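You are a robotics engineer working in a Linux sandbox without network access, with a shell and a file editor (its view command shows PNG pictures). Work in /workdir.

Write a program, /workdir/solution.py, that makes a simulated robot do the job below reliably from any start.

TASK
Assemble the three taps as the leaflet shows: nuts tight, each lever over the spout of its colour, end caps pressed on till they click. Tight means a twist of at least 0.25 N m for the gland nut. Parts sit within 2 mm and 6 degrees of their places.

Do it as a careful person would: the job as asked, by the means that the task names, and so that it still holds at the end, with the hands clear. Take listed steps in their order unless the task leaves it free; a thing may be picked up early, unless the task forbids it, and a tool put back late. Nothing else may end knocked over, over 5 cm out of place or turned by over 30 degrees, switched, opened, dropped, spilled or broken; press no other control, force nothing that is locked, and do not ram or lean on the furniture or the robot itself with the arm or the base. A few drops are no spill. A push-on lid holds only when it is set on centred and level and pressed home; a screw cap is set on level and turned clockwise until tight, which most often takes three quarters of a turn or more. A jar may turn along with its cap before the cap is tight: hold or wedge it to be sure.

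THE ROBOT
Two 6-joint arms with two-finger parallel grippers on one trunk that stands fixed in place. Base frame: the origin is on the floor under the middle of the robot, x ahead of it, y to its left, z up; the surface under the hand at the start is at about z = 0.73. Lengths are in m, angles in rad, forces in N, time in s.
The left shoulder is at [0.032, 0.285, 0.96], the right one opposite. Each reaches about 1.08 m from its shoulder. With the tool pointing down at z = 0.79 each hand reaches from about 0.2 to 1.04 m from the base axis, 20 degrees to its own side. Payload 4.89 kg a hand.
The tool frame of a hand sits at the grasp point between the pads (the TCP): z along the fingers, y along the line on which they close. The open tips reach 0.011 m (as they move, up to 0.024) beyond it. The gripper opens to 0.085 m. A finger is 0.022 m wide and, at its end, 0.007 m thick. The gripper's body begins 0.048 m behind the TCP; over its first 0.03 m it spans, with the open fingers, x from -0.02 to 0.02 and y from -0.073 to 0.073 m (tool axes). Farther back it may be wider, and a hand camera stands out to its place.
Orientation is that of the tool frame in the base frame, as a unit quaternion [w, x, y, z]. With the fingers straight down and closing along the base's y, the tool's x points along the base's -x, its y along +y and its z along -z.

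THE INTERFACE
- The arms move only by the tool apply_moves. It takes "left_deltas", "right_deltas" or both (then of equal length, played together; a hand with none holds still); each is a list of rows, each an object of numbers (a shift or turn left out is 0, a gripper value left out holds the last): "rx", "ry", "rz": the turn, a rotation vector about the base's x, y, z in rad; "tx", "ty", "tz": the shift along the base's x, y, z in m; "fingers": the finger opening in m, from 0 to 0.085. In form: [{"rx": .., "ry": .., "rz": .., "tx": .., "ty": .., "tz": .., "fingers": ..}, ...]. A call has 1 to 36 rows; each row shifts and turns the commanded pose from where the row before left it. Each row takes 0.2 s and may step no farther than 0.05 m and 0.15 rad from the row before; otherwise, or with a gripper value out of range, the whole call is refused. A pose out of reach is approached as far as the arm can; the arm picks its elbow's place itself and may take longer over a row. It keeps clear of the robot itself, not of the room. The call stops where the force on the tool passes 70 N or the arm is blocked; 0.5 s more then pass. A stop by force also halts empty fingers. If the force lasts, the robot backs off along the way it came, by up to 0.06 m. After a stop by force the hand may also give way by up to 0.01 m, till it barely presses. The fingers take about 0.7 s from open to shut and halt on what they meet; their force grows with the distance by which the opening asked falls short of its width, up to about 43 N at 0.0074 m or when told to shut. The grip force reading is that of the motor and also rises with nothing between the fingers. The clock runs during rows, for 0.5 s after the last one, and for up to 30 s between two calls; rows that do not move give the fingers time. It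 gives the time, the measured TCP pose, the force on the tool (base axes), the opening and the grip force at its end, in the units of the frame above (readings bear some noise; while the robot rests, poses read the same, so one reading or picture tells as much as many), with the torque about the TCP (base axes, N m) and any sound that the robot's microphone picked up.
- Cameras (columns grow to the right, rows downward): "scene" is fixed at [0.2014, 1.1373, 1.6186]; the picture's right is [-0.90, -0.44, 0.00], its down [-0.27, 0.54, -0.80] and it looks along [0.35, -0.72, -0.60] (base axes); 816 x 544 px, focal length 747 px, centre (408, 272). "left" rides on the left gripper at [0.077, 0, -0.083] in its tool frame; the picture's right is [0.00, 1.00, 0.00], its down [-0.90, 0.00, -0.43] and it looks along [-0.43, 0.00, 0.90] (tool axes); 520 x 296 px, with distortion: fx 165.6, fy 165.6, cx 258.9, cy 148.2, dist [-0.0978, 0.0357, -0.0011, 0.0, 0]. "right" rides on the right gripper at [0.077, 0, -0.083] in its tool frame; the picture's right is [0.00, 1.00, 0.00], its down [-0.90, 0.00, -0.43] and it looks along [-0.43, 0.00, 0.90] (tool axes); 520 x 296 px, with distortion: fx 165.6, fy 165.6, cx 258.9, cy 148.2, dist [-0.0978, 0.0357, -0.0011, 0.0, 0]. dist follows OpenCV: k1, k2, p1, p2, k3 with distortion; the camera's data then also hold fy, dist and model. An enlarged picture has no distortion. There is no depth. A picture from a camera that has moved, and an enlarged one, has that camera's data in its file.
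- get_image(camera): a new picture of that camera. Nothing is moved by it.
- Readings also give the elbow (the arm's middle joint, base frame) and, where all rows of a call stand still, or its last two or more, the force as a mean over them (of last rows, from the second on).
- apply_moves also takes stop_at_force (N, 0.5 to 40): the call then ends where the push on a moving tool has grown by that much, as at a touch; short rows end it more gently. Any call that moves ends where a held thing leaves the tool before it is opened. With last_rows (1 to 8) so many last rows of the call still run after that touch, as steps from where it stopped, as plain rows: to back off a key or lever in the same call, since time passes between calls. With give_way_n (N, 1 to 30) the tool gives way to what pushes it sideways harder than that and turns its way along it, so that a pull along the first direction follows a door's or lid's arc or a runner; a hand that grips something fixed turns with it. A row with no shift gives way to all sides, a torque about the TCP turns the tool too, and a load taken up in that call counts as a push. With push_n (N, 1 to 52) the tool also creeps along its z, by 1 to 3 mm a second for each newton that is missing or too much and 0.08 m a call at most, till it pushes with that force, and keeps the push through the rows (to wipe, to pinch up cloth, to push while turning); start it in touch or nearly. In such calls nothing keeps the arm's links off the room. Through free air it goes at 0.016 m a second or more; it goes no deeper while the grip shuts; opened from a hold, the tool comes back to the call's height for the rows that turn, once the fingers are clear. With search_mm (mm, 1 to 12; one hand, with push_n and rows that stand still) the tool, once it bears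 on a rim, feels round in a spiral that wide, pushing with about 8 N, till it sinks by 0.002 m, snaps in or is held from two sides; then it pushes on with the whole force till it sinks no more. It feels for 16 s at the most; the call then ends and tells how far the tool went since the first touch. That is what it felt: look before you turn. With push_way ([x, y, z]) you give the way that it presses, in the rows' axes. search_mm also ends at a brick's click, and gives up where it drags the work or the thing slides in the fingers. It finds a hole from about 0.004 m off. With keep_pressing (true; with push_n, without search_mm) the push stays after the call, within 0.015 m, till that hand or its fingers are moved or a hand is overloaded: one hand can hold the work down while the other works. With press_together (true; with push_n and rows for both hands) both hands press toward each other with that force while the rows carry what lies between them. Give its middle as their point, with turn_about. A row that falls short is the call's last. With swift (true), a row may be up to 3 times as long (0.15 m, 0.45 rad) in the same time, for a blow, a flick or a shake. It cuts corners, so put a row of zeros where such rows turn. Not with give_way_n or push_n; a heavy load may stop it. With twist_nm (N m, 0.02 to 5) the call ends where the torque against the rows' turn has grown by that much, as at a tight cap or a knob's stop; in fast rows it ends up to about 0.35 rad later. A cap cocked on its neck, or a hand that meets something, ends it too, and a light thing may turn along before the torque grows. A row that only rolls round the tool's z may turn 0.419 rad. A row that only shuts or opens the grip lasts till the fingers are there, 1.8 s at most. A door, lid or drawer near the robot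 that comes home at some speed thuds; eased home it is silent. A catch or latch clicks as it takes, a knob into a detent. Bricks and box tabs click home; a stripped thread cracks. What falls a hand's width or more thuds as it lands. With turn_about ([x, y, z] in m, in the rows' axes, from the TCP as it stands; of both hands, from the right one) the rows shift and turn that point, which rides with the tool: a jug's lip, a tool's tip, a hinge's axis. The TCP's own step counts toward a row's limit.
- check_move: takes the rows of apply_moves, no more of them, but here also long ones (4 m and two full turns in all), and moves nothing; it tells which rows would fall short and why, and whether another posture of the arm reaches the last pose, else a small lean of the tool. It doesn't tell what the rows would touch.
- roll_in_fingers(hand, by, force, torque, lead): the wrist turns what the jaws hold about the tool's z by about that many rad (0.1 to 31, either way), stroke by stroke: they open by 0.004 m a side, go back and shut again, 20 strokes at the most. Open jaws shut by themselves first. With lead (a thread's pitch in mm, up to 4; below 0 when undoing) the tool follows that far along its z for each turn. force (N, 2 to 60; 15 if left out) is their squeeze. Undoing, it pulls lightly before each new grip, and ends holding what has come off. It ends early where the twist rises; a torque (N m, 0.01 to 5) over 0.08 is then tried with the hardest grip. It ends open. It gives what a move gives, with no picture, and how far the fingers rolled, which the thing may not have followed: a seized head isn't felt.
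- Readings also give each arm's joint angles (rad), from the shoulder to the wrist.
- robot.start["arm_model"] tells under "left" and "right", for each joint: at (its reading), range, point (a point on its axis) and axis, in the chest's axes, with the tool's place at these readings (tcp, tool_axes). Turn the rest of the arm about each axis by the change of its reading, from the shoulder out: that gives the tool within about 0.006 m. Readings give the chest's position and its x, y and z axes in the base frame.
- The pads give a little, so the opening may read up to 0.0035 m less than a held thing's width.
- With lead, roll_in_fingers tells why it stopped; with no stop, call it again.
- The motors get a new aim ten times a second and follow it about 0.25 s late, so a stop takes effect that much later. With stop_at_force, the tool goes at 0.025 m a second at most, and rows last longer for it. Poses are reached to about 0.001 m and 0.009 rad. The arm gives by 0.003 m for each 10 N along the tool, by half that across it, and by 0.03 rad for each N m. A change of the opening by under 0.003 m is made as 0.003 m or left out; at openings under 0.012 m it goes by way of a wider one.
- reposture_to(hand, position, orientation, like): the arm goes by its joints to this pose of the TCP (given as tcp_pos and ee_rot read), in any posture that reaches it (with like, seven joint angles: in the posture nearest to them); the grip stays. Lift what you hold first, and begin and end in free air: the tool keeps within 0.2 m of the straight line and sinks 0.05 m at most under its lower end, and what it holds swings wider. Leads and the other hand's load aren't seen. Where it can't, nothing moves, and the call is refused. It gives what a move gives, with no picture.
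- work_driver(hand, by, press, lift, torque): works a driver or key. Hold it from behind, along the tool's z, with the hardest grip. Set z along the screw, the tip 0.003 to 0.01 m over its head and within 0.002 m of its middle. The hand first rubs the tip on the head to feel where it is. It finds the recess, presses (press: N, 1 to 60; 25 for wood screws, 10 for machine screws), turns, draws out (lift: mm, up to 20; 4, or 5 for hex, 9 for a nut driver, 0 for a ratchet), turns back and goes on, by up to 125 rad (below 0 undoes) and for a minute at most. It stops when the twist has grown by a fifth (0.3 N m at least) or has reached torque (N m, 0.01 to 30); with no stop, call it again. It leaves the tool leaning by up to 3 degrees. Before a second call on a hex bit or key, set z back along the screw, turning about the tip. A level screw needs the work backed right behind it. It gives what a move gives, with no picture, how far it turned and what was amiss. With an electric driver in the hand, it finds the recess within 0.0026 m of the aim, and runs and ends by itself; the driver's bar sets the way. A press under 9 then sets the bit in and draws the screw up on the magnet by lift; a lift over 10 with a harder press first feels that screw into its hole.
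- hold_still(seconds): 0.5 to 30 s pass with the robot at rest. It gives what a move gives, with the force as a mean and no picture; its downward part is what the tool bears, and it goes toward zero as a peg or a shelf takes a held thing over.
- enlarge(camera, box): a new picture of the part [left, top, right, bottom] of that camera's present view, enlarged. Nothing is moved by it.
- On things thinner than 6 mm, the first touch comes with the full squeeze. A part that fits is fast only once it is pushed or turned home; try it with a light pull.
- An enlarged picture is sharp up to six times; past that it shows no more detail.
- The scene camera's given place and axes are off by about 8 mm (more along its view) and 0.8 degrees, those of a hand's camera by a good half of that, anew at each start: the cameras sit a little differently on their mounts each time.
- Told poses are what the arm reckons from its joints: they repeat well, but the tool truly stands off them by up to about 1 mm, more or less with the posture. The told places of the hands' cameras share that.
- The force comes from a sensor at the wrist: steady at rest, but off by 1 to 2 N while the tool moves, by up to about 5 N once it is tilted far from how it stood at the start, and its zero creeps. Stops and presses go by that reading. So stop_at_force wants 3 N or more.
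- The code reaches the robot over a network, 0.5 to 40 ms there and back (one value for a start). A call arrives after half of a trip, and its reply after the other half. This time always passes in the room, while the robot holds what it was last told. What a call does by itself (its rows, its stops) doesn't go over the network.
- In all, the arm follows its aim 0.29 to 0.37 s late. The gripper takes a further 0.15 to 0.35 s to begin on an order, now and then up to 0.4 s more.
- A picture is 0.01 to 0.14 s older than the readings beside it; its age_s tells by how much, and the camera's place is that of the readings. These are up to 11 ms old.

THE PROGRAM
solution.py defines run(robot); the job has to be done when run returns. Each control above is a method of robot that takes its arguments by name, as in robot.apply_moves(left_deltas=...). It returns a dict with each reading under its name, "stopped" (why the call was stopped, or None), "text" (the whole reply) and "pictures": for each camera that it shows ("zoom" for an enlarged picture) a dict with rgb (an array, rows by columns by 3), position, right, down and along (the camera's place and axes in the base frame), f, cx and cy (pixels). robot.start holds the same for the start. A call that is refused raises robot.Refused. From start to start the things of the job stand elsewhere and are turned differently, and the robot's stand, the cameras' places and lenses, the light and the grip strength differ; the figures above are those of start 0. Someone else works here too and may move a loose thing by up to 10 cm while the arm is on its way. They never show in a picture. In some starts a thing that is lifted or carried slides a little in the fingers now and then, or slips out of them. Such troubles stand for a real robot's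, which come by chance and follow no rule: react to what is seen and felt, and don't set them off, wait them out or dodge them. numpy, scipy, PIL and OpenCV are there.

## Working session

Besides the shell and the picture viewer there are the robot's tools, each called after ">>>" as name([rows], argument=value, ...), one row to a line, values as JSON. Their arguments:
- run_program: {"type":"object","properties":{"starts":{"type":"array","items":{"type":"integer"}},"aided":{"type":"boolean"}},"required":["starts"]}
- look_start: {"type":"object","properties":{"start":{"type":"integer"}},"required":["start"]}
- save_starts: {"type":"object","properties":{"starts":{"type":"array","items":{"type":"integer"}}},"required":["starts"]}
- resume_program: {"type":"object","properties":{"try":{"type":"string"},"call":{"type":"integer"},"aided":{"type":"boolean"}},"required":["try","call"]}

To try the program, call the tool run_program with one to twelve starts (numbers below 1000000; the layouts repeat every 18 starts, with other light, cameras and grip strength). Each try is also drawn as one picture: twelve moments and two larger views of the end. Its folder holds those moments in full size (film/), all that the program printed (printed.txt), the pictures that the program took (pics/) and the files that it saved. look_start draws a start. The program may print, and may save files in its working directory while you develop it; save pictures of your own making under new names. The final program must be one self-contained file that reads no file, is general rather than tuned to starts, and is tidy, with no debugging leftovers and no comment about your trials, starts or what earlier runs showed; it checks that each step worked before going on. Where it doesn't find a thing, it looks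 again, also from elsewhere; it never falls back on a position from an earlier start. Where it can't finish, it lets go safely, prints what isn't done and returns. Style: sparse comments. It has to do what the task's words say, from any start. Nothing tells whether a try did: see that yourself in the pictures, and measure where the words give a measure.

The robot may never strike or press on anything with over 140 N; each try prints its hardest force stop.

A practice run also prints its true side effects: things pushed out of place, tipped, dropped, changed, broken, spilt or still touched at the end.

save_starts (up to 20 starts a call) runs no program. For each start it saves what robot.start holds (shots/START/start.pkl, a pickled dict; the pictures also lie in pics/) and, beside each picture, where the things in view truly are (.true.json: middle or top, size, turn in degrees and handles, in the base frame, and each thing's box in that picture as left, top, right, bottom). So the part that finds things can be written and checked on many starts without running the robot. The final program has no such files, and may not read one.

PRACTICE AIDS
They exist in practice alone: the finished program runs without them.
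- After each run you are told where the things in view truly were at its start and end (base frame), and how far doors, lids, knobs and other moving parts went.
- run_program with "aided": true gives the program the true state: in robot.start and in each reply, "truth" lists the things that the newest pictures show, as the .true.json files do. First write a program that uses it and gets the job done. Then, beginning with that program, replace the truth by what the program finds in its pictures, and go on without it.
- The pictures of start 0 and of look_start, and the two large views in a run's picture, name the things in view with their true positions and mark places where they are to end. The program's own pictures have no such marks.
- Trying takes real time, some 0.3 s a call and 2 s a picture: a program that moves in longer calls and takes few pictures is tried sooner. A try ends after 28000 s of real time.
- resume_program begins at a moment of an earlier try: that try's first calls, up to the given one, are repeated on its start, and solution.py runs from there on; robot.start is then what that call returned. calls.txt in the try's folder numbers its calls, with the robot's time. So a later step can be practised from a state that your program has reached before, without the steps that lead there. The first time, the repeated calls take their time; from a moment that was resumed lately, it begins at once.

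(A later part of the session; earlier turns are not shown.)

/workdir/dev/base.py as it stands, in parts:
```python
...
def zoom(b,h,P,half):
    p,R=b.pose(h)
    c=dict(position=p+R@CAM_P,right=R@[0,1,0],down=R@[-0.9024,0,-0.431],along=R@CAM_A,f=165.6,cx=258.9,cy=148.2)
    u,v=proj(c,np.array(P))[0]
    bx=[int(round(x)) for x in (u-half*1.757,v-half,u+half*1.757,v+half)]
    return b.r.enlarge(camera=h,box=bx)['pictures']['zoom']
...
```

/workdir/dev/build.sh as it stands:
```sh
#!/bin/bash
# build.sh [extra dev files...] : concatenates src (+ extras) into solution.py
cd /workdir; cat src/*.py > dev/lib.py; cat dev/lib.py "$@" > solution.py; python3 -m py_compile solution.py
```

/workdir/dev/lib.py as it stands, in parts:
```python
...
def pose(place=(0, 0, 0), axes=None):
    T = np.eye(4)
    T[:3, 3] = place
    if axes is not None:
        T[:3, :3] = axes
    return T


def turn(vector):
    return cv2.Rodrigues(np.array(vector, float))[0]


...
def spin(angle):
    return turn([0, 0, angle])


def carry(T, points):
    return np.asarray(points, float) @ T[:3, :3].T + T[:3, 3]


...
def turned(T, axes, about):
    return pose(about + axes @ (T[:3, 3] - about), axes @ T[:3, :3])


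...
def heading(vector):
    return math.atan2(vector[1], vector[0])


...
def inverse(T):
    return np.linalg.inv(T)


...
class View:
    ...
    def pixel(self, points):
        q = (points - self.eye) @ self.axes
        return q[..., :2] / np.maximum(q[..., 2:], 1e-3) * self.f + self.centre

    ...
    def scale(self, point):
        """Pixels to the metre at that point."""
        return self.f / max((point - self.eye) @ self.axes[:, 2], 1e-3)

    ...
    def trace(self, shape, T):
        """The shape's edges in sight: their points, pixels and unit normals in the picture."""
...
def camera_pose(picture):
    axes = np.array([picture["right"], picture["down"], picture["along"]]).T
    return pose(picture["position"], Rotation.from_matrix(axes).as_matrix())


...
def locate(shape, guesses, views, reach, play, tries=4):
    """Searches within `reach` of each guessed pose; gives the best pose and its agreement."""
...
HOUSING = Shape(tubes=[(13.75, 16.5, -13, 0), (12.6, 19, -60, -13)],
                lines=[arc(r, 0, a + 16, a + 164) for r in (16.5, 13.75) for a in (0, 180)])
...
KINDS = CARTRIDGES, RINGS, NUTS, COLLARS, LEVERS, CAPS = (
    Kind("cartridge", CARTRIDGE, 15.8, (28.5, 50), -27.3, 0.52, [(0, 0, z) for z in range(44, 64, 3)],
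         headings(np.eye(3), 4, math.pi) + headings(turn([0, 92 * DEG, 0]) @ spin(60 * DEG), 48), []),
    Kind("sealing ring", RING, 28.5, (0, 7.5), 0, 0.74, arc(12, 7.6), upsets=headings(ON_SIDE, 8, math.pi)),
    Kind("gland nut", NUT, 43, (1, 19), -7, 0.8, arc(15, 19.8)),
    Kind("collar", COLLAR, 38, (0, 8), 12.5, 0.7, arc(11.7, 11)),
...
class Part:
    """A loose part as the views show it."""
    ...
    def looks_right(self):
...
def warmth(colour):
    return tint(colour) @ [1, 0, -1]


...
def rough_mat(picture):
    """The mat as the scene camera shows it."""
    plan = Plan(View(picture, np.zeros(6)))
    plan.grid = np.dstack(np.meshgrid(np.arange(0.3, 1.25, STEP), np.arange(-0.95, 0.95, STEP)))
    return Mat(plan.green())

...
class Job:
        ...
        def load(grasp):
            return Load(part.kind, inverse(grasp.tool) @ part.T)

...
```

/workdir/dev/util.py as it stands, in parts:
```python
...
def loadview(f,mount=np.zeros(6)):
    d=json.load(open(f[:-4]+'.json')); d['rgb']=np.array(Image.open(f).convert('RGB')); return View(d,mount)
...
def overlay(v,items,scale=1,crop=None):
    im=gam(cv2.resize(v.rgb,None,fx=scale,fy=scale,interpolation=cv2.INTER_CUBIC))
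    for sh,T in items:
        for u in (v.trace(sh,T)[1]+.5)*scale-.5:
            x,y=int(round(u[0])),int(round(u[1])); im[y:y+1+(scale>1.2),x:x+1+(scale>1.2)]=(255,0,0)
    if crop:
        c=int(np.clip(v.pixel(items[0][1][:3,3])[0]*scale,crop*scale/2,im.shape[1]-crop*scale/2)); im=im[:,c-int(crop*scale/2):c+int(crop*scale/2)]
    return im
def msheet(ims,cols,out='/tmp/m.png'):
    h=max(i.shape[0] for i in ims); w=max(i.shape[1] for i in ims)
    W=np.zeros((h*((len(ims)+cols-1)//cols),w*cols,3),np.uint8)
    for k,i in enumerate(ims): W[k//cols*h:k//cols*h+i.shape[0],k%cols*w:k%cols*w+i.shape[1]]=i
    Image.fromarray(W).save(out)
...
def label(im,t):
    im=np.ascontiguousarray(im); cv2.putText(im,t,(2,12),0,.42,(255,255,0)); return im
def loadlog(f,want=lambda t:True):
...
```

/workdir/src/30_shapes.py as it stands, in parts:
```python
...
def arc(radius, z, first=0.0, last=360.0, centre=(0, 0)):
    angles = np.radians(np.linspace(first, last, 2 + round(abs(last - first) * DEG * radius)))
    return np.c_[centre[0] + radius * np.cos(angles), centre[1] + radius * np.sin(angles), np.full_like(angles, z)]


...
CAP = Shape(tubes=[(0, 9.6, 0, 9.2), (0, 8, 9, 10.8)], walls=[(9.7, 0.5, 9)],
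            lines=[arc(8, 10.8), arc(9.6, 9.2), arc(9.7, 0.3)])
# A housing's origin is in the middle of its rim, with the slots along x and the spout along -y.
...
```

View /workdir/runs/018_start128/film.png

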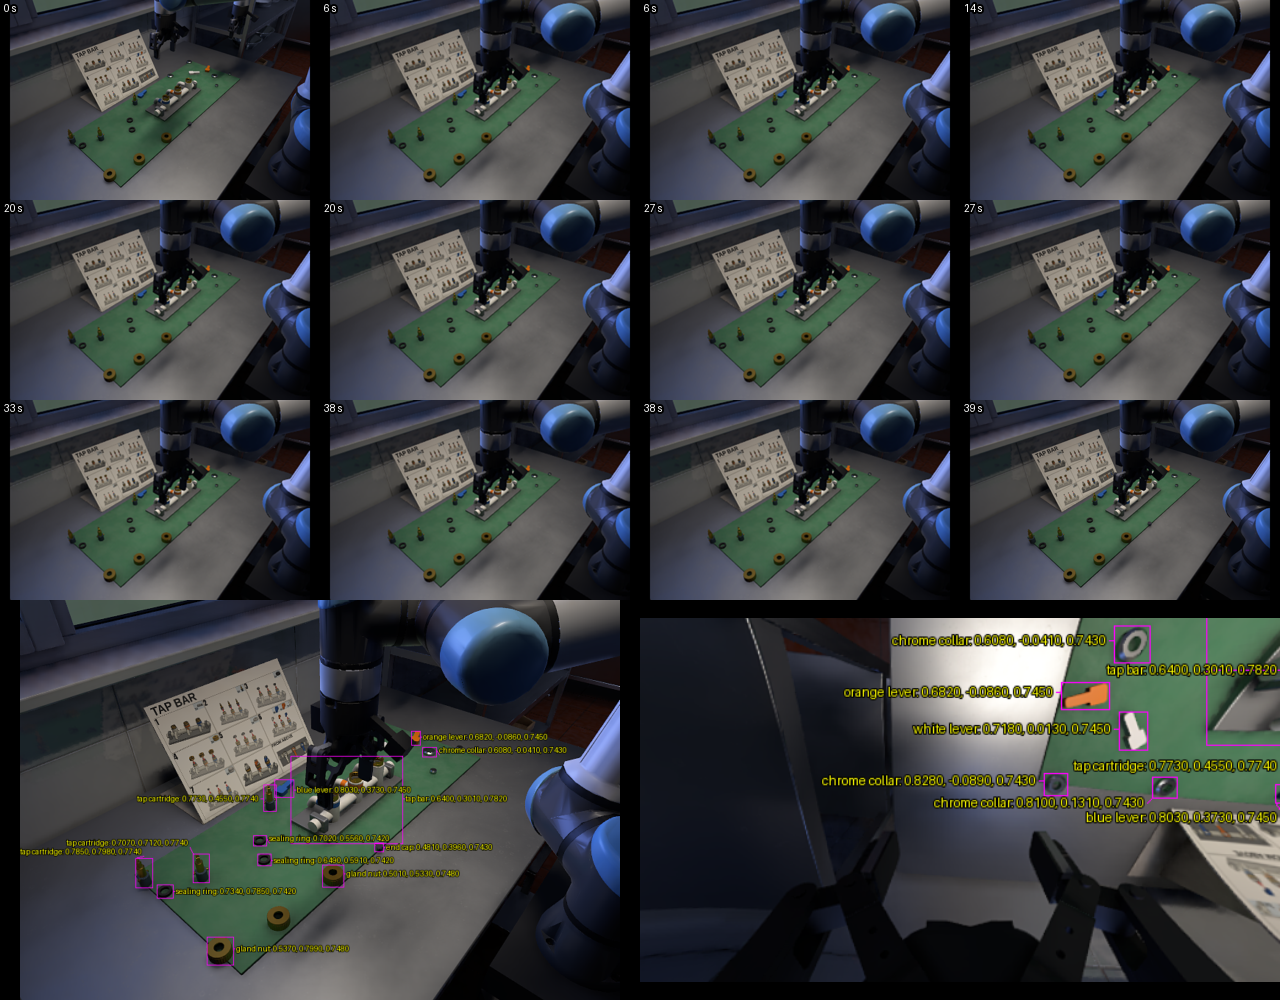

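```bash
cd /workdir && python3 - <<'E'
from PIL import Image, ImageDraw
import numpy as np
W,H=400,228
m=Image.new('RGB',(W*4,H*5))
for k in range(18):
    a=np.asarray(Image.open(f'shots/{k}/pics/000_right.png').convert('RGB').resize((W,H))).astype(float)
    im=Image.fromarray((255*(a/255)**0.6).astype('uint8')); ImageDraw.Draw(im).text((4,4),str(k),fill=(255,255,0))
    m.paste(im,(k%4*W,k//4*H))
m.save('/tmp/m.png')
E
grep -n "move tcp" runs/018_start128/trace.txt | cut -c1-120; cat runs/018_start128/calls.txt | head -12
```

```text
2:    11     move tcp [ 685.5 -287.9 1005. ] F [-0.3 -0.2 -0.1] o 85.3 g 0 ['the right forearm leant on something, up to
23:    14     move tcp [ 488.2 -128.1  979.9] F [-0.4  0.2  0.1] o 85.3 g 0 ['hardest press of base, trunk or arm so far
24:    16     move tcp [ 675.9 -128.9  979.8] F [-0.1  0.2 -0.2] o 85.3 g 0 ['hardest press of base, trunk or arm so far
25:    18     move tcp [ 842.1 -135.5  979.6] F [-0.3 -0.2 -0.2] o 85.3 g 0 ['hardest press of base, trunk or arm so far
26:    20     move tcp [ 694.5 -293.5 1004.1] F [ 0.   0.2 -0.2] o 85.3 g 0 ['the right forearm leant on something, up t
47:    22     move tcp [ 481.2 -198.   979.4] F [-0.1  0.3  0.3] o 85.3 g 0 ['the right forearm leant on something, up t
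48:    25     move tcp [ 684.3 -200.5  980. ] F [-0.7 -0.3  0.1] o 85.3 g 0 ['hardest press of base, trunk or arm so far
49:    27     move tcp [ 849.3 -212.9  980.4] F [-0.3  0.1 -0.1] o 85.3 g 0 ['hardest press of base, trunk or arm so far
50:    28     move tcp [ 783.5 -268.3  990. ] F [-0.4  0.2 -0.3] o 85.3 g 0 ['the right forearm leant on something, up t
71:    31     move tcp [ 464.3 -192.6  980.5] F [-0.5 -0.6 -0.3] o 85.3 g 0 ['the right forearm leant on something, up t
72:    33     move tcp [ 614.6 -193.   979.8] F [-0.4 -0.2  0.1] o 85.3 g 0 ['hardest press of base, trunk or arm so far
73:    35     move tcp [ 764.3 -194.8  979.7] F [-0.8  0.1 -0.1] o 85.3 g 0 ['hardest press of base, trunk or arm so far
74:    36     move tcp [ 876.1 -204.3  980.3] F [-0.4  0.  -0.2] o 85.3 g 0 ['hardest press of base, trunk or arm so far
75:    38     move tcp [ 800.7 -267.5  991.4] F [0.1 0.  0.2] o 85.3 g 0 ['the right forearm leant on something, up to 4
96:    39     move tcp [ 795.6 -267.7  990.9] F [ 0.1 -0.3  0. ] o 85.3 g 0 ['the right forearm leant on something, up t
1 2.8 s apply_moves
2 4.2 s apply_moves
3 4.2 s enlarge
4 6.2 s apply_moves
5 6.2 s enlarge
6 8.3 s apply_moves
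7 8.3 s enlarge
8 11.2 s apply_moves
9 13.7 s apply_moves
10 13.7 s enlarge
11 15.8 s apply_moves
12 15.8 s enlarge
```

View /tmp/m.png

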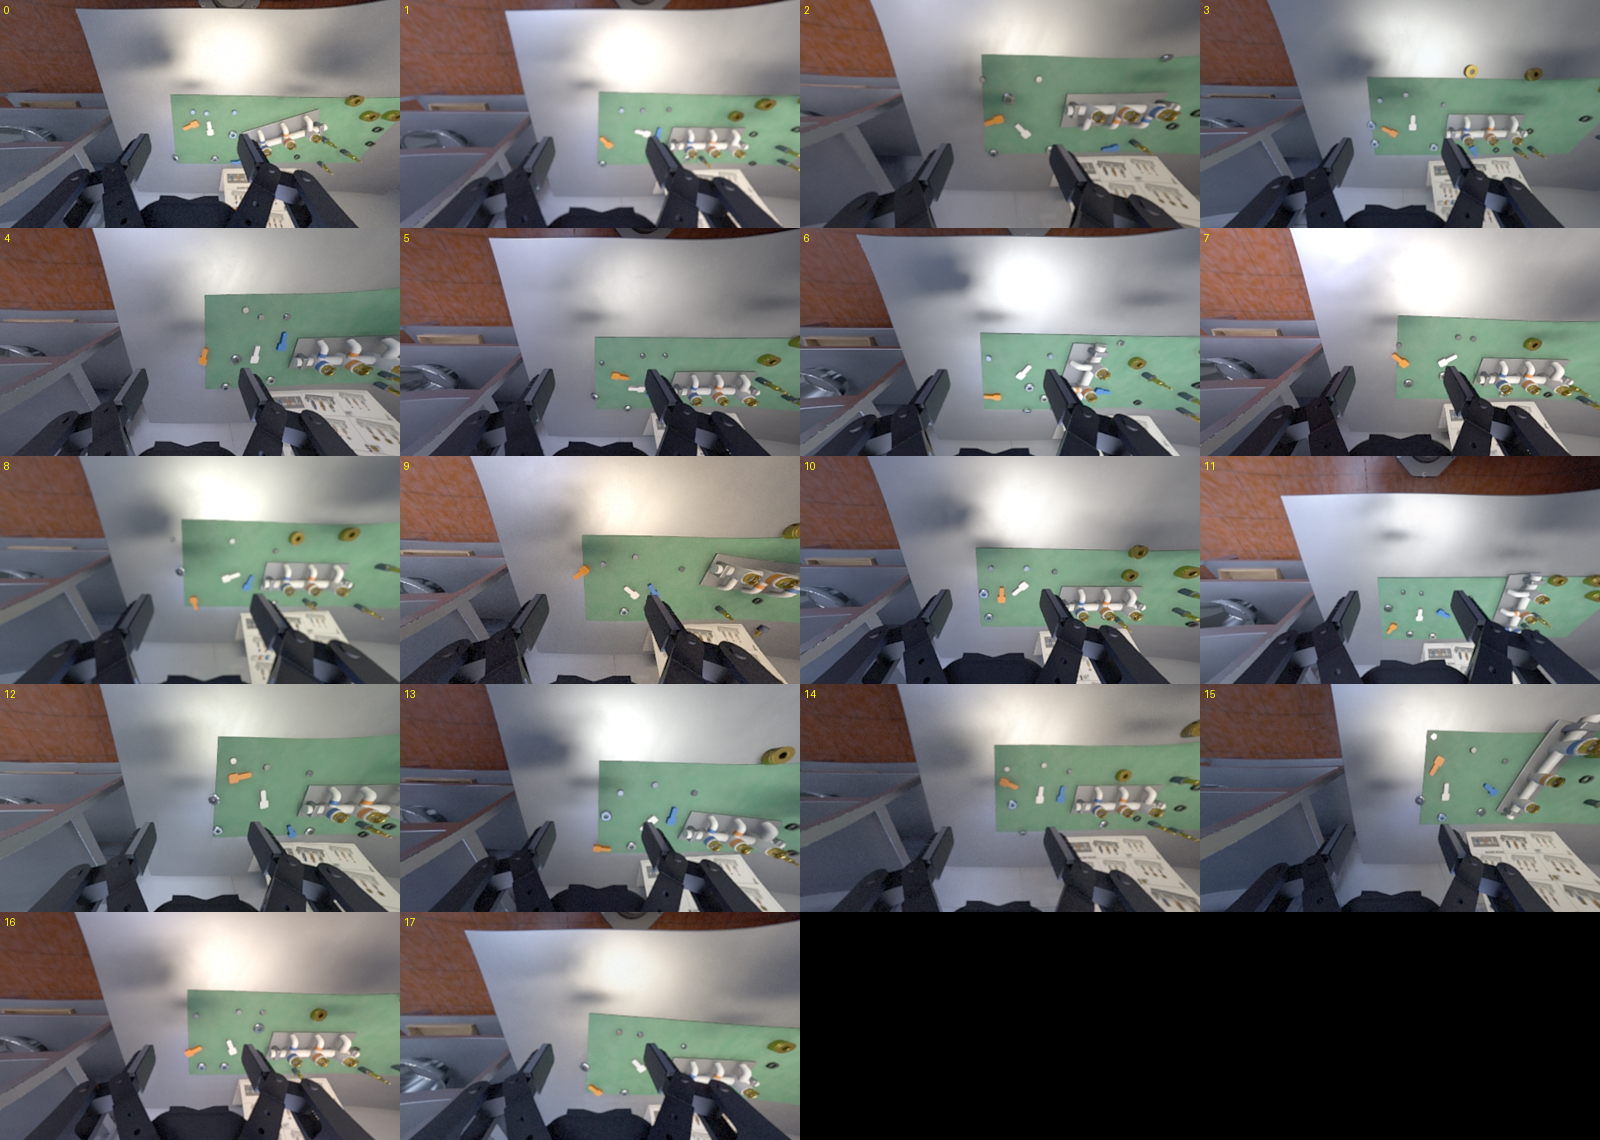

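```bash
cd /workdir && cat > /tmp/e.py <<'E'
import sys; sys.path.insert(0,'/workdir/dev')
from util import *
tiles=[]
for k in range(18):
    st=pickle.load(open(f'shots/{k}/start.pkl','rb')); p=st['pictures']['right']
    K=np.array([[p['f'],0,p['cx']],[0,p['f'],p['cy']],[0,0,1]]); C=camera_pose(p)
    xs=np.arange(0.1,0.75,0.004); ys=np.arange(-1.0,-0.2,0.002)
    P=np.array([[x,y,0.73] for x in xs for y in ys]); q=carry(inverse(C),P)
    uv=cv2.projectPoints(q,np.zeros(3),np.zeros(3),K,np.array(p['dist'],float))[0].reshape(len(xs),len(ys),2).astype('float32')
    im=cv2.remap(p['rgb'],uv[...,0],uv[...,1],cv2.INTER_LINEAR).astype(float)+1
    brown=(warmth(cv2.blur(im,(5,5)))>0.15)
    pts=[(xs[i],ys[np.nonzero(brown[i])[0].max()]) for i in range(len(xs)) if brown[i].sum()>20 and 0.3<xs[i]<0.6 and not brown[i,-20:].any()]
    pts=np.array(pts); m=rough_mat(st['pictures']['scene'])
    a=np.polyfit(pts[:,0],pts[:,1],1)
    print(k,'edge y@.4 %.3f slope %.1f xmax %.2f'%(np.polyval(a,.4),np.degrees(a[0]),pts[:,0].max()),'mat %.3f %.3f half %.3f right %.3f gap %.3f'%(m.T[0,3],m.T[1,3],m.half[1],m.T[1,3]-m.half[1],m.T[1,3]-m.half[1]-np.polyval(a,.4)), 'R',np.round(st['right_tcp_pos'],2),'L',np.round(st['left_tcp_pos'],2))
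E
python3 /tmp/e.py; python3 - <<'E'
import pickle,numpy as np
st=pickle.load(open('/workdir/shots/0/start.pkl','rb'))
for k,v in st['arm_model']['right'].items(): print(k,np.round(v,3).tolist())
E
```

```text
0 edge y@.4 -0.591 slope 0.2 xmax 0.56 mat 0.765 0.119 half 0.474 right -0.355 gap 0.236 R [ 0.52 -0.22  1.1 ] L [0.53 0.19 1.06]
1 edge y@.4 -0.531 slope -32.7 xmax 0.60 mat 0.797 0.163 half 0.448 right -0.285 gap 0.246 R [ 0.56 -0.31  1.09] L [0.64 0.26 1.1 ]
2 edge y@.4 -0.394 slope -1.7 xmax 0.54 mat 0.656 0.323 half 0.471 right -0.148 gap 0.246 R [ 0.56 -0.07  1.04] L [0.49 0.39 1.04]
3 edge y@.4 -0.541 slope -0.8 xmax 0.56 mat 0.725 0.211 half 0.480 right -0.269 gap 0.272 R [ 0.54 -0.16  1.1 ] L [0.57 0.32 1.01]
4 edge y@.4 -0.502 slope 0.6 xmax 0.58 mat 0.701 0.250 half 0.455 right -0.205 gap 0.298 R [ 0.59 -0.24  1.02] L [0.66 0.29 1.07]
5 edge y@.4 -0.532 slope -31.2 xmax 0.59 mat 0.810 0.120 half 0.470 right -0.350 gap 0.182 R [ 0.55 -0.3   1.03] L [0.51 0.23 1.04]
6 edge y@.4 -0.556 slope 0.5 xmax 0.60 mat 0.870 0.176 half 0.478 right -0.302 gap 0.254 R [ 0.59 -0.2   1.02] L [0.55 0.24 1.03]
7 edge y@.4 -0.544 slope 0.3 xmax 0.60 mat 0.797 0.177 half 0.459 right -0.282 gap 0.262 R [ 0.6  -0.27  1.02] L [0.63 0.22 1.08]
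8 edge y@.4 -0.549 slope 0.8 xmax 0.60 mat 0.741 0.201 half 0.461 right -0.260 gap 0.289 R [ 0.62 -0.21  1.08] L [0.56 0.25 1.05]
9 edge y@.4 -0.498 slope -0.6 xmax 0.54 mat 0.691 0.229 half 0.464 right -0.235 gap 0.263 R [ 0.53 -0.17  1.04] L [0.66 0.39 1.1 ]
10 edge y@.4 -0.496 slope 0.6 xmax 0.56 mat 0.758 0.232 half 0.454 right -0.222 gap 0.274 R [ 0.54 -0.17  1.04] L [0.61 0.28 1.09]
11 edge y@.4 -0.501 slope -20.0 xmax 0.60 mat 0.839 0.194 half 0.457 right -0.263 gap 0.238 R [ 0.53 -0.19  1.06] L [0.57 0.24 1.08]
12 edge y@.4 -0.595 slope 0.2 xmax 0.58 mat 0.684 0.145 half 0.468 right -0.323 gap 0.272 R [ 0.61 -0.34  1.03] L [0.57 0.26 1.03]
13 edge y@.4 -0.487 slope -0.8 xmax 0.55 mat 0.690 0.287 half 0.446 right -0.160 gap 0.328 R [ 0.56 -0.22  1.01] L [0.69 0.35 1.03]
14 edge y@.4 -0.544 slope -0.1 xmax 0.60 mat 0.754 0.207 half 0.451 right -0.244 gap 0.301 R [ 0.65 -0.25  1.09] L [0.51 0.24 1.08]
15 edge y@.4 -0.451 slope -3.9 xmax 0.60 mat 0.710 0.302 half 0.461 right -0.159 gap 0.292 R [ 0.64 -0.25  1.08] L [0.63 0.27 1.04]
16 edge y@.4 -0.546 slope 0.9 xmax 0.60 mat 0.833 0.174 half 0.477 right -0.304 gap 0.243 R [ 0.63 -0.23  1.04] L [0.64 0.24 1.06]
17 edge y@.4 -0.544 slope -0.3 xmax 0.56 mat 0.778 0.176 half 0.467 right -0.291 gap 0.253 R [ 0.51 -0.22  1.  ] L [0.57 0.23 1.06]
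at [0.142, -0.024, 0.0, 1.701, 1.678, 1.57, 0.142]
range [[-2.967, 2.967], [-1.658, 1.955], [0.0, 0.0], [0.035, 2.862], [-1.152, 4.765], [-2.967, 2.967], [-3.054, 3.054]]
point [[0.06, -0.42, 0.0], [0.04, -0.283, 0.0], [0.04, -0.283, 0.0], [0.049, -0.414, 0.425], [0.435, -0.36, 0.383], [0.417, -0.234, 0.383], [0.516, -0.22, 0.284]]
axis [[0.0, 0.0, 1.0], [-0.141, 0.99, 0.0], [0.0, 0.0, 0.0], [-0.141, 0.99, 0.0], [0.141, -0.99, 0.0], [-0.99, -0.141, -0.001], [0.001, 0.001, -1.0]]Traceback (most recent call last):
  File "<stdin>", line 3, in <module>
    return _wrapfunc(a, 'round', decimals=decimals, out=out)
    return _wrapit(obj, method, *args, **kwds)
    result = getattr(arr, method)(*args, **kwds)
numpy._core._exceptions._UFuncOutputCastingError: Cannot cast ufunc 'multiply' output from dtype('float64') to dtype('bool') with casting rule 'same_kind'
```

```bash
cd /workdir && grep -l "leant" runs/*/trace.txt; cat dev/util.py; ls runs/018_start127/pics | head -4; cat > /tmp/c.py <<'E'
import sys; sys.path.insert(0,'/workdir/dev')
from util import *
import re
run=sys.argv[1]; tr=open(f'runs/{run}/trace.txt').read()
num=lambda s:np.array([float(x) for x in s.split()])*1e-3
a,b=re.findall(r'calibrated left \[(.*?)\] \[(.*?)\]',tr)[0]; mount=num(a); places=num(b).reshape(3,3); print(a,'|',b)
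ax=spin(heading(places[2]-places[0]))
for f in sorted(glob.glob(f'runs/{run}/pics/*zoom.png'))[int(sys.argv[2]):int(sys.argv[3])]:
    v=loadview(f,mount)
    i=np.argmin([np.linalg.norm(v.pixel(p)-v.size/2) for p in places])
    T,s=locate(HOUSING,[pose(places[i],ax)],[v],0.015,[0.02]*3+[0.01]*3)
    v0=loadview(f,np.zeros(6)); T0,s0=locate(HOUSING,[pose(places[i],ax)],[v0],0.015,[0.02]*3+[0.01]*3)
    print(f[-12:-9],i,'scale %.1f'%(v.scale(places[i])/1000),'s %.2f'%s,np.round((v.pixel(T[:3,3])-v.pixel(places[i]))/v.scale(places[i])*1000,2),'s0 %.2f'%s0,np.round((v0.pixel(T0[:3,3])-v.pixel(places[i]))/v.scale(places[i])*1000,2))
E
python3 /tmp/c.py 018_start127 15 42
```

```text
runs/018_start128/trace.txt
import sys,pickle,json,glob,time; sys.path.insert(0,'/workdir/dev')
from lib import *
from PIL import Image
np.set_printoptions(precision=2,suppress=True,linewidth=160,legacy='1.25')
def revive(d):
    v=View.__new__(View); v.__dict__=dict(d); v.rgb=v.rgb.astype(np.float32); v.smooth=cv2.GaussianBlur(v.rgb,(0,0),0.8); v.fields={}; return v
def loadview(f,mount=np.zeros(6)):
    d=json.load(open(f[:-4]+'.json')); d['rgb']=np.array(Image.open(f).convert('RGB')); return View(d,mount)
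def gam(im,g=0.7): return (255*(np.clip(im,0,255)/255.)**g).astype(np.uint8)
def overlay(v,items,scale=1,crop=None):
    im=gam(cv2.resize(v.rgb,None,fx=scale,fy=scale,interpolation=cv2.INTER_CUBIC))
    for sh,T in items:
        for u in (v.trace(sh,T)[1]+.5)*scale-.5:
            x,y=int(round(u[0])),int(round(u[1])); im[y:y+1+(scale>1.2),x:x+1+(scale>1.2)]=(255,0,0)
    if crop:
        c=int(np.clip(v.pixel(items[0][1][:3,3])[0]*scale,crop*scale/2,im.shape[1]-crop*scale/2)); im=im[:,c-int(crop*scale/2):c+int(crop*scale/2)]
    return im
def msheet(ims,cols,out='/tmp/m.png'):
    h=max(i.shape[0] for i in ims); w=max(i.shape[1] for i in ims)
    W=np.zeros((h*((len(ims)+cols-1)//cols),w*cols,3),np.uint8)
    for k,i in enumerate(ims): W[k//cols*h:k//cols*h+i.shape[0],k%cols*w:k%cols*w+i.shape[1]]=i
    Image.fromarray(W).save(out)
def tilts(T,amounts=(12,24)):
    return [T]+[pose(T[:3,3],turn(a*DEG*along(k*math.pi/4))@T[:3,:3]) for a in amounts for k in range(8)]
def mkshape(d):
    s=Shape.__new__(Shape); s.__dict__=d; return s
def loadlog_old(f):
    out=[]
    for t,s,T,vs in pickle.load(open(f,'rb')):
        vs=[revive(v) for v in vs]
        for v in vs: v.hiders=[(mkshape(h),p) for h,p in v.hiders]
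        out.append((t,mkshape(s),T,vs))
    return out
def label(im,t):
    im=np.ascontiguousarray(im); cv2.putText(im,t,(2,12),0,.42,(255,255,0)); return im
def loadlog(f,want=lambda t:True):
    out=[]
    with open(f,'rb') as h:
        while True:
            try: t,s,T,vs=pickle.load(h)
            except EOFError: break
            if not want(t): continue
            vs=[revive(v) for v in vs]
            for v in vs: v.hiders=[(mkshape(h_),p) for h_,p in v.hiders]
            out.append((t,mkshape(s),T,vs))
    return out
000_left.json
000_left.png
000_right.json
000_right.png
 -0.1  -0.6 -10.4  -0.2   3.1   1.3 | 826.  236.  826.2 824.2 140.9 826.2 822.4  45.7 826.2
041 0 scale 3.8 s 0.75 [ 0.16 -0.34] s0 0.55 [ 0.14 -2.58]
042 1 scale 3.9 s 0.92 [ 0.04 -0.32] s0 0.67 [ 0.51 -2.55]
043 2 scale 3.8 s 0.89 [ 0.15 -0.42] s0 0.60 [ 2.66 -1.48]
045 0 scale 3.9 s 0.53 [-5.5  -4.15] s0 0.56 [-5.02 -2.71]
047 0 scale 3.9 s 0.76 [-0.01 -0.32] s0 0.56 [-3.59 -9.56]
048 1 scale 4.1 s 0.56 [  0.07 -10.88] s0 0.59 [ -0.77 -10.28]
049 2 scale 3.9 s 0.77 [-0.2  -0.27] s0 0.54 [  2.41 -10.97]
052 0 scale 4.0 s 0.77 [-0.08 -0.  ] s0 0.77 [-0.09 -0.  ]
053 1 scale 4.4 s 0.90 [-0.08  0.15] s0 0.90 [-0.08  0.15]
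054 2 scale 3.9 s 0.93 [0.14 0.24] s0 0.62 [2.09 1.76]
056 0 scale 4.1 s 0.85 [0.33 0.02] s0 0.85 [0.32 0.02]
057 1 scale 4.4 s 0.93 [0.17 0.13] s0 0.93 [0.17 0.13]
058 2 scale 4.0 s 0.93 [0.02 0.29] s0 0.93 [0.02 0.29]
061 0 scale 4.0 s 0.82 [-0.12 -0.08] s0 0.82 [-0.13 -0.08]
062 1 scale 4.2 s 0.86 [-0.2  -0.13] s0 0.61 [ 5.48 -5.54]
063 2 scale 3.9 s 0.77 [-0.33 -0.05] s0 0.77 [-0.34 -0.05]
065 0 scale 4.0 s 0.90 [-0.03 -0.11] s0 0.90 [-0.03 -0.11]
066 1 scale 4.0 s 0.92 [-0.05  0.01] s0 0.92 [-0.05  0.01]
067 2 scale 3.9 s 0.92 [ 0.05 -0.02] s0 0.92 [ 0.05 -0.02]
069 0 scale 4.0 s 0.80 [ 0.08 -0.02] s0 0.62 [-6.33  0.45]
070 1 scale 4.0 s 0.87 [ 0.13 -0.15] s0 0.87 [ 0.13 -0.15]
072 2 scale 4.0 s 0.84 [0.27 0.01] s0 0.84 [0.26 0.01]
074 0 scale 4.1 s 0.74 [0.18 0.07] s0 0.55 [1.78 0.13]
075 1 scale 4.1 s 0.85 [0.21 0.02] s0 0.54 [ 0.24 -1.59]
078 0 scale 4.0 s 0.93 [0.37 0.  ] s0 0.67 [ 0.19 -1.68]
079 1 scale 4.0 s 0.85 [ 0.11 -0.02] s0 0.60 [-0.29 -1.78]
080 2 scale 3.9 s 0.90 [-0.16 -0.01] s0 0.90 [-0.16 -0.01]
```

```bash
cd /workdir && awk '/MOUNT end cap 2/{c++} c>=1 && c<=2' runs/018_start134/trace.txt | grep -v "^ *[0-9]* *\(collar\|lever\|end cap\|cartridge\|gland\|sealing\) \[" | cut -c1-175 | head -64
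```

```text
  1328 MOUNT end cap 2  real 1471 cpu 202
  1335   measured end cap [ 637.4 -300.9  737.7] tilt5 yaw0 s0.65 w-0.17 sh0.94 [0.62, 0.54] moved 0.9 
  1350   measured end cap [ 637.7 -300.5  736.1] tilt7 yaw-0 s0.69 w0.07 sh0.66 [0.59, 0.65] moved 0.2 
  1350   pick right facing -15 pitch 0 open 32 cost 0.05
  1356     {'stop_at_force': 5} tcp [ 640.3 -300.2  755.4] F [-0.7  0.1 -0.3] o 32.7 g 0 
  1357     {'fingers': 0.0} tcp [ 640.4 -300.2  755.6] F [-1.1  0.3 -0.4] o 17.5 g 44 
  1359     {'stop_at_force': 12} z 742.6 F [-0.1  0.5 -1.4] o 17.5 g 44 
  1360   held [-0.3 -0.9 25.6] d [-0.3 -0.9  0.3] tilt 0.1 score 0.49
  1362   held [-0.5 -1.6 25.8] d [-0.2 -0.7  0.2] tilt 0.1 score 0.46
  1365     {'stop_at_force': 4} z 739.2 F [-0.1  0.5  0.2] o 17.5 g 44 ['stopped in row 4 (right hand): touch']
  1367     {'fingers': 0.0324} z 739.1 F [-0.1  0.4 -0.2] o 32.7 g 0 
  1368   set down right end cap [ 625.  -198.8  742.8] tilt0 yaw22 s1.00 w-0.18 sh1.84
  1383   measured end cap [ 623.8 -199.5  745.2] tilt5 yaw22 s0.61 w-0.27 sh1.03 [0.58, 0.52] moved 0.9 
  1383   pick left facing 31 pitch 0 open 32 cost 0.14
  1389     {'stop_at_force': 5} tcp [ 621.5 -200.3  765.6] F [-0.2 -0.1 -0.1] o 32.3 g 0 
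  1390     {'fingers': 0.0} tcp [ 621.4 -200.3  765.5] F [-0.4  0.1 -0.3] o 18.2 g 44 
  1392     {'stop_at_force': 12} z 752.2 F [-0.7 -0.3 -0.8] o 18.2 g 44 
  1393   held [-6.4 -0.7 31.5] d [-6.  -0.7  5.5] tilt 5.0 score 0.58
  1399   tap True off [ 0.5 -0.6  0. ] rot [-0.  -0.  -0.1] score 0.49
  1399   held [-6.5 -0.7 31.5] d [-0.1  0.   0.1] tilt 4.6 score 0.69
  1399 TROUBLE Trouble('the end cap has slid in the fingers') 
  1401     {'seconds': 1} foot [-0.3  0.5 89.7] F [-0.8 -0.2 -0.3] o 17.9 g 44 
  1412     {'stop_at_force': 4} z 733.6 F [0.  0.2 0.6] o 17.9 g 44 ['stopped in row 19 (left hand): touch']
  1413     {'fingers': 0.0324} z 733.6 F [-0.4  0.2 -0.1] o 31.9 g 0 
  1414   unloaded [621.5 -11.3 764.5]
  1420   seated FAIL 2 off [-0.4 -0.2  2.6] rot [ 0.1 -0.2  0. ] s0.08
  1420 SEARCH [621.5 -11.3 764.5] 0
  1428 parts: 15 mat [757.1 188.7] [348.9 919.4] leaflet [-230.  240.]
  1428      gland nut [839.6 223.4 747.4] tilt0 yaw-0 s0.66 w0.48 sh0.93
  1428 MOUNT end cap 2  real 1555 cpu 215
  1439   measured end cap [624.6 -13.2 744.6] tilt0 yaw-180 s0.65 w-0.18 sh3.03 [0.51, 0.65] moved 2.2 
  1439   pick left facing -30 pitch 0 open 32 cost 0.01
  1443     {'stop_at_force': 5} tcp [624.5 -13.  765.6] F [-0.2 -0.3 -0.2] o 32.3 g 0 
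  1444     {'fingers': 0.0} tcp [624.5 -13.  765.5] F [-0.7 -0.2 -0.1] o 18.6 g 44 
  1446     {'stop_at_force': 12} z 750.9 F [-0.8 -0.1 -0.6] o 18.6 g 44 
  1447   held [-0.9 -1.  27. ] d [-0.6 -1.   0.6] tilt 0.5 score 0.73
  1452   tap True off [-0.4  0.4  0. ] rot [-0.  -0.  -0.1] score 0.55
  1452   held [-1.2 -0.9 27.6] d [-0.3  0.1  0.6] tilt 1.1 score 0.70
  1457     {'stop_at_force': 5.0} foot [-0.4 -0.  44.6] F [-1.1 -0.5  0.8] o 18.6 g 44 ['stopped in row 5 (left hand): touch']
  1458     {'push_n': 8} foot [-0.4 -0.  44.6] F [-2.2  0.5  7.6] o 18.6 g 44 
  1475     {'push_n': 8, 'search_mm': 3} foot [ 2.9 -0.4 44. ] F [0.4 2.3 5.9] o 18.2 g 44 ['the left tool went since the first touch: [0.0031, -0.0001, -0.0006]']
  1477     {'stop_at_force': 15} foot [ 2.6 -0.8 57.8] F [-0.6 -0.5 -1. ] o 18.2 g 43 
  1477   held [-1.8 -0.9 28.1] d [-0.6 -0.   0.5] tilt 2.1 score 0.68
  1479   tap True off [0.1 0.  0.1] rot [-0.  -0.  -0.1] score 0.53
  1479   held [-1.9 -0.9 28.4] d [-0.1  0.   0.3] tilt 2.7 score 0.70
  1484     {'stop_at_force': 5.0} foot [ 0.1 -0.1 43.3] F [-0.9 -0.4  0.5] o 18.2 g 44 ['stopped in row 5 (left hand): touch']
  1486     {'push_n': 8} foot [ 0.2 -0.1 43.3] F [-2.   0.   7.4] o 18.2 g 44 
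  1502     {'push_n': 8, 'search_mm': 3} foot [ 3.3 -0.  43.3] F [-2.2  2.5  8.7] o 17.9 g 44 ['the left tool went since the first touch: [0.0031, 0.0001, 0.0]']
  1504     {'stop_at_force': 15} foot [ 3.6 -1.  57. ] F [-0.8 -0.3 -1.3] o 17.9 g 44 
  1504   held [-2.  -0.9 28.5] d [-0.1 -0.   0.1] tilt 3.0 score 0.69
  1507   tap True off [-0.   0.1  0.1] rot [-0.  -0.   0.1] score 0.51
  1507   held [-2.  -0.9 28.4] d [ 0.  -0.  -0.1] tilt 3.0 score 0.69
  1511     {'stop_at_force': 5.0} foot [-0.1 -0.1 43.3] F [-0.6  0.4  0.1] o 17.9 g 44 ['stopped in row 5 (left hand): touch']
  1513     {'push_n': 8} foot [-0.  -0.1 43.3] F [-1.8  0.1  6.9] o 17.9 g 44 
  1530     {'push_n': 8, 'search_mm': 3} foot [ 3.4  1.1 43.4] F [-2.5  6.1  8.2] o 17.9 g 44 ['the left tool went since the first touch: [0.0037, 0.0014, 0.0001]']
  1531     {'stop_at_force': 15} foot [ 3.4 -0.8 57.7] F [-0.3 -0.1 -1.2] o 17.9 g 44 
  1531   held [-2.  -1.  28.3] d [ 0.  -0.1 -0.2] tilt 2.4 score 0.66
  1534   tap True off [0.1 0.3 0. ] rot [-0.  -0.   0.2] score 0.50
  1534   held [-1.9 -1.  28.1] d [ 0.  -0.  -0.1] tilt 2.1 score 0.66
  1540     {'stop_at_force': 5.0} foot [ 0.5  0.2 43.6] F [-0.5 -0.1  0.8] o 17.9 g 44 ['stopped in row 5 (left hand): touch']
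  1541     {'push_n': 8} foot [ 0.5  0.2 43.6] F [-1.3  0.5  7.5] o 17.9 g 44 
  1558     {'push_n': 8, 'search_mm': 3} foot [ 3.5  0.4 43.6] F [-2.2  3.8  8.1] o 17.5 g 44 ['the left tool went since the first touch: [0.003, 0.0003, 0.0001]']
  1560     {'stop_at_force': 15} foot [ 2.9 -0.9 57.3] F [-0.7 -0.1 -0.8] o 17.5 g 44 
  1560   held [-2.  -1.1 28.1] d [-0.  -0.1 -0.1] tilt 2.0 score 0.67
```

```bash
cd /workdir && cat dev/show.py; python3 - <<'E'
import sys; sys.path.insert(0,'/workdir/dev')
from util import *
L=loadlog('runs/018_start134/log.pkl',lambda t:'end cap' in t)
print([t for t,*_ in L][:24])
ims=[]
for t,s,T,vs in L[:24]:
    if t.startswith('seated'): continue
    v=vs[-1]; ims.append(label(overlay(v,[(s,T)],1,260)[20:280],t))
msheet(ims[:18],6)
E
```

```text
import sys,re; sys.path.insert(0,'/workdir/dev')
from util import *
run,pat=sys.argv[1:3]; a=int(sys.argv[3]) if len(sys.argv)>3 else 0; n=int(sys.argv[4]) if len(sys.argv)>4 else 12
L=loadlog(glob.glob(f'/workdir/runs/{run}*/log.pkl')[0],lambda t:re.search(pat,t))
ims=[]
for k,(t,s,T,vs) in enumerate(L):
    for v in vs: ims.append((k,t,s,T,v))
print(len(L),len(ims))
ims=[label(overlay(v,[(s,T)],1,330),f'{k} {t}') for k,t,s,T,v in (ims[a:a+n] if a+n else ims[a:])]
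msheet(ims,4)
['measure end cap', 'held end cap', 'held end cap', 'seated end cap', 'measure end cap', 'held end cap', 'held end cap', 'seated end cap', 'measure end cap', 'measure end cap', 'held end cap', 'held end cap', 'measure end cap', 'held end cap', 'held end cap', 'seated end cap FAIL', 'measure end cap', 'held end cap', 'held end cap', 'held end cap', 'held end cap', 'held end cap', 'held end cap', 'held end cap']
```

View /tmp/m.png

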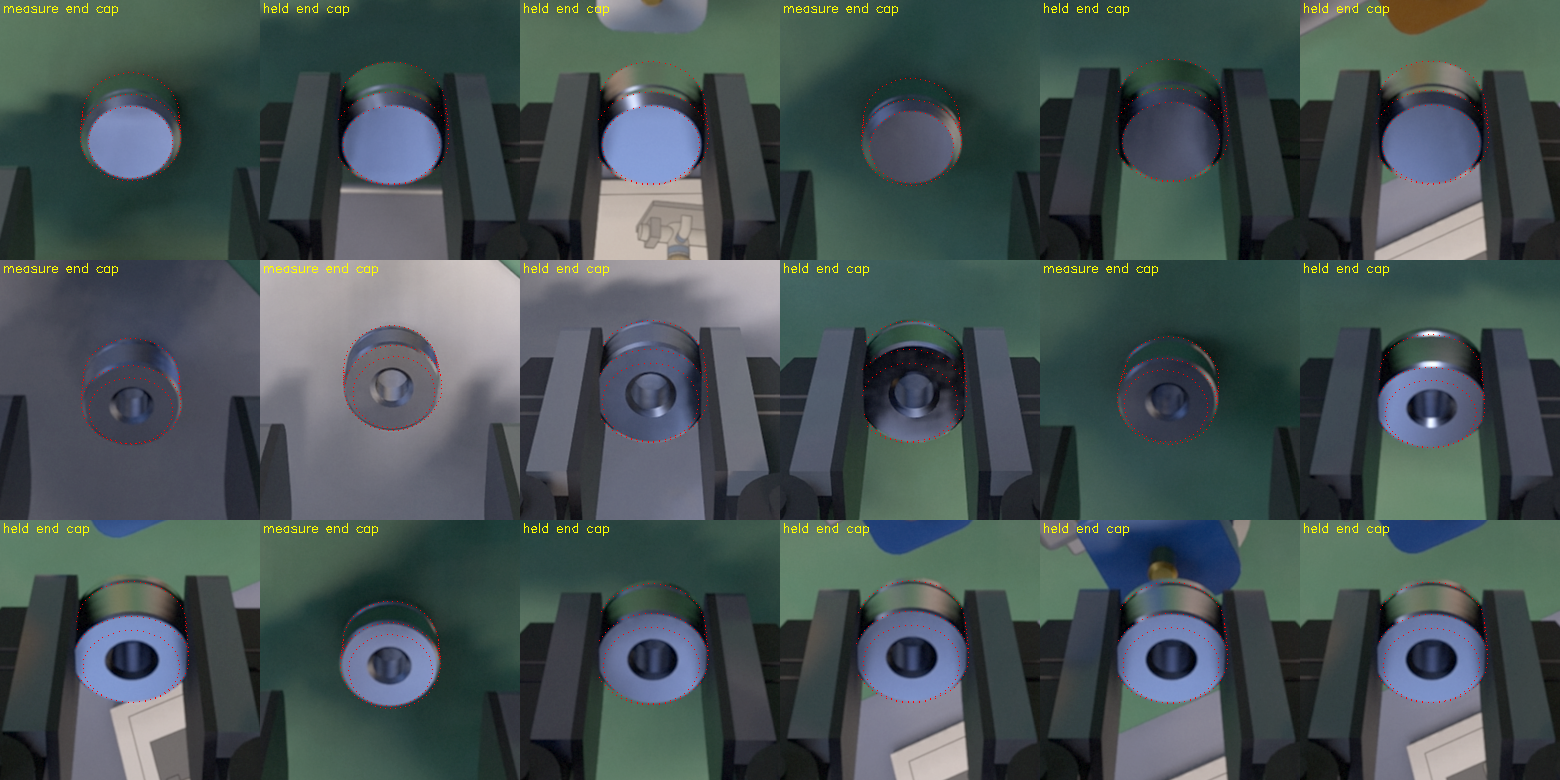

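```bash
cd /workdir && python3 - <<'E'
import json,glob
for k in range(18):
    seen={}
    for f in glob.glob(f'shots/{k}/pics/*.true.json'):
        for t in json.load(open(f))['things']: seen[tuple(t['centre'])]=t
    print(k,len(seen),[(t['name'].split()[-1],t['centre'],t['tilt']) for t in seen.values() if t['tilt']>3])
E
head -1 runs/015_start126/printed.txt | cut -c150-900; ls dev
```

```text
0 16 [('collar', [0.887, -0.33, 0.743], 25)]
1 16 []
2 16 []
3 16 [('cartridge', [0.784, 0.727, 0.742], 90), ('nut', [0.512, 0.31, 0.745], 12)]
4 16 [('lever', [0.733, -0.219, 0.744], 22), ('nut', [0.517, 0.357, 0.746], 16)]
5 16 [('collar', [0.896, -0.323, 0.743], 24)]
6 16 [('collar', [1.014, -0.081, 0.743], 23)]
7 16 [('ring', [0.818, 0.646, 0.739], 21)]
8 16 [('collar', [0.752, -0.281, 0.741], 17)]
9 16 [('lever', [0.652, -0.227, 0.743], 13), ('cartridge', [0.949, 0.562, 0.742], 90), ('nut', [0.513, 0.524, 0.745], 13), ('nut', [0.519, 0.609, 0.746], 16)]
10 16 []
11 16 [('ring', [1.034, 0.441, 0.74], 28)]
12 16 [('cartridge', [0.954, 0.507, 0.742], 90), ('collar', [0.713, -0.299, 0.742], 23)]
13 16 [('nut', [0.509, 0.259, 0.744], 11)]
14 16 [('collar', [0.94, -0.147, 0.743], 25), ('nut', [0.618, 0.66, 0.747], 19)]
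15 16 [('collar', [0.767, -0.169, 0.742], 20), ('ring', [0.72, 0.76, 0.741], 32)]
16 16 []
17 16 [('collar', [0.768, -0.273, 0.742], 20), ('nut', [0.618, 0.442, 0.747], 19)]
', 'left_joint angles', 'left_elbow', 'right_tcp_pos', 'right_ee_rot', 'right_wrist_force', 'right_mean force', 'right_moment', 'right_opening', 'right_gripper_force', 'right_joint angles', 'right_elbow', "left joints allow a turn about the tool's z of", 'chest position', 'chest axes', 'truth', 'pictures', 'arm_model']
base.py
brief.py
build.sh
exp_twist.py
fake.py
fits.py
lib.py
meas.py
mont.py
old_calibrate.py
show.py
sum.py
surv.py
trace.py
util.py
```

```bash
cd /workdir && python3 - <<'E'
def sub(f,a,b,n=1):
    s=open(f).read(); assert s.count(a)==n,(f,a,s.count(a)); open(f,'w').write(s.replace(a,b))
sub('src/30_shapes.py',"lines=[arc(8, 10.8), arc(9.6, 9.2), arc(9.7, 0.3)])","lines=[arc(8, 10.8), arc(9.6, 9.2), arc(9.7, 0.3), arc(4.1, 0)])")
E
dev/build.sh dev/trace.py; cat > /tmp/s.py <<'E'
import sys; sys.path.insert(0,'/workdir/dev')
from util import *
K={k.name:k for k in KINDS}
res={}
for run in sorted(glob.glob('runs/01[48]_*/log.pkl')):
    for t,s,T,vs in loadlog(run,lambda t:t.startswith('seated')):
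        k=K[t.replace('seated ','').replace(' FAIL','')]; p=Part(k,T,vs)
        res.setdefault(t,[]).append('%s:%.2f%s'%(run[14:17],p.score,'' if p.looks_right() else '!')+('/%.2f/%.2f'%(p.shade,p.warmth) if k is RINGS else ''))
for t,v in res.items(): print(t,' '.join(v))
E
python3 /tmp/s.py > /tmp/a.txt &
cat > /tmp/f.py <<'E'
import sys; sys.path.insert(0,'/workdir/dev')
from util import *
K={k.name:k for k in KINDS}
res={}
for run in sorted(glob.glob('runs/01[48]_*/log.pkl')):
    for t,s,T,vs in loadlog(run,lambda t:t in('measure end cap','measure collar','measure gland nut')):
        k=K[t[8:]]; o=[]
        if T[2,2]<0: T=turned(T,turn(math.pi*T[:3,1]),carry(T,k.middle))
        for G in (T,turned(T,turn(math.pi*T[:3,1]),carry(T,k.middle))):
            o.append(locate(k.shape,[G],vs,0.006,[0.02,0.02,0.003,0.15,0.15,0.2])[1]/k.usual)
        res.setdefault(t,[]).append('%.2f/%.2f'%tuple(o)+('*' if o[1]>o[0] else ''))
for t,v in res.items(): print(t,' '.join(v))
E
python3 /tmp/f.py; wait; cat /tmp/a.txt
```

```text
measure gland nut 0.96/0.46 0.94/0.46 0.91/0.43 1.00/0.45 1.05/0.54 0.94/0.48 0.99/0.47 0.94/0.46 0.92/0.25 1.02/0.52 1.03/0.51 0.97/0.51 1.03/0.53 1.01/0.49 1.01/0.52 0.94/0.50 0.96/0.47 0.86/0.44 1.09/0.54 1.05/0.52 0.95/0.53 1.02/0.51 1.01/0.47 1.03/0.50
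measure collar 1.00/0.71 1.07/0.64 0.93/0.54 0.94/0.66 0.93/0.54 1.11/0.71 1.08/0.65 1.01/0.61 0.88/0.47 1.06/0.72 1.02/0.61 1.10/0.68 1.15/0.80 1.07/0.74 1.14/0.81 0.97/0.55 1.09/0.69 1.07/0.67 1.00/0.60 1.10/0.78 1.04/0.59 1.05/0.63 1.03/0.64 1.10/0.70 1.16/0.78 1.16/0.76 1.09/0.67 1.17/0.83 1.04/0.61 1.14/0.82 1.05/0.63 1.09/0.66 1.17/0.78 1.16/0.85 1.10/0.79 1.20/0.85 1.10/0.78 1.05/0.62 1.11/0.77 1.13/0.68 1.14/0.81
measure end cap 0.67/0.38 0.69/0.42 0.65/0.41 0.66/0.40 0.62/0.41 0.77/0.50 0.76/0.47 0.74/0.45 0.75/0.50 0.77/0.39 0.71/0.47 0.75/0.49 0.82/0.53 0.76/0.53 0.73/0.36 0.69/0.41 0.78/0.52 0.79/0.51 0.82/0.54 0.71/0.45 0.73/0.53 0.79/0.53 0.78/0.50 0.65/0.63 0.66/0.78* 0.60/0.62* 0.64/0.69* 0.66/0.64 0.63/0.60 0.62/0.60 0.65/0.69* 0.65/0.69* 0.78/0.47 0.77/0.51 0.81/0.51
seated cartridge 126:1.09 126:1.02 126:1.10 127:1.05 127:1.09 127:1.14 129:1.11 129:1.10 129:1.03 130:1.10 130:0.95 130:0.93 131:1.17 131:1.16 131:1.17 133:0.94 133:0.92 133:1.14 134:1.09 134:1.05 134:1.07 137:1.27 137:1.34 137:1.26
seated sealing ring 126:0.95/0.36/0.28 126:0.91/0.37/0.28 126:0.68!/0.20/0.33 127:0.87/0.36/0.31 127:0.93/0.32/0.28 127:0.95/0.40/0.30 129:0.83/0.36/0.30 129:0.85!/0.32/0.30 129:0.87!/0.41/0.31 130:0.93/0.40/0.22 130:0.90/0.31/0.28 130:0.90/0.37/0.26 131:0.96/0.43/0.31 131:0.96!/0.39/0.33 131:1.01!/0.43/0.32 133:0.64!/0.70/0.37 133:0.63!/0.68/0.35 133:0.82!/0.29/0.28 133:0.89!/0.42/0.30 134:0.99/0.38/0.27 134:1.00!/0.40/0.30 134:1.01!/0.33/0.29 137:1.02/0.37/0.30 137:1.06/0.40/0.28 137:0.67!/0.66/0.34 137:0.72/0.61/0.33 137:0.69/0.58/0.35
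seated gland nut 126:0.94 126:0.92 126:0.90 127:0.99 127:0.96 127:1.01 129:0.97 129:0.92 129:0.99 130:1.02 130:0.99 130:0.96 131:1.01 131:0.99 131:1.00 133:0.98 133:0.94 133:1.03 134:1.02 134:1.01 134:1.02 137:1.03 137:1.01 137:1.00
seated collar 126:1.19 126:1.21 126:1.08 127:1.19 127:1.21 127:1.17 129:1.20 129:1.16 129:1.13 130:1.20 130:1.18 130:1.17 131:1.24 131:1.22 131:1.22 133:1.20 133:1.19 133:1.18 134:1.21 134:1.22 134:1.22 137:1.22 137:1.22 137:1.21
seated lever 126:0.98 126:0.86 126:0.82 127:1.06 127:1.04 127:1.00 129:0.99 129:1.04 129:0.99 130:1.07 130:1.00 130:0.89 131:1.11 131:1.10 131:0.98 133:1.00 133:1.01 133:0.97 134:1.03 134:1.02 134:1.00 137:1.07 137:1.10 137:1.06
seated end cap 126:0.84 126:0.80 126:0.70 127:0.90 127:0.86 127:0.82 129:0.86 129:0.82 129:0.81 130:0.89 130:0.82 130:0.83 131:0.93 131:0.90 131:0.84 133:0.89 133:0.83 133:0.80 134:0.90 134:0.89 137:0.91 137:0.89 137:0.84
seated end cap FAIL 134:0.08 134:0.10 134:0.15 134:0.15 134:0.15 134:0.16 134:0.12 134:0.10
```

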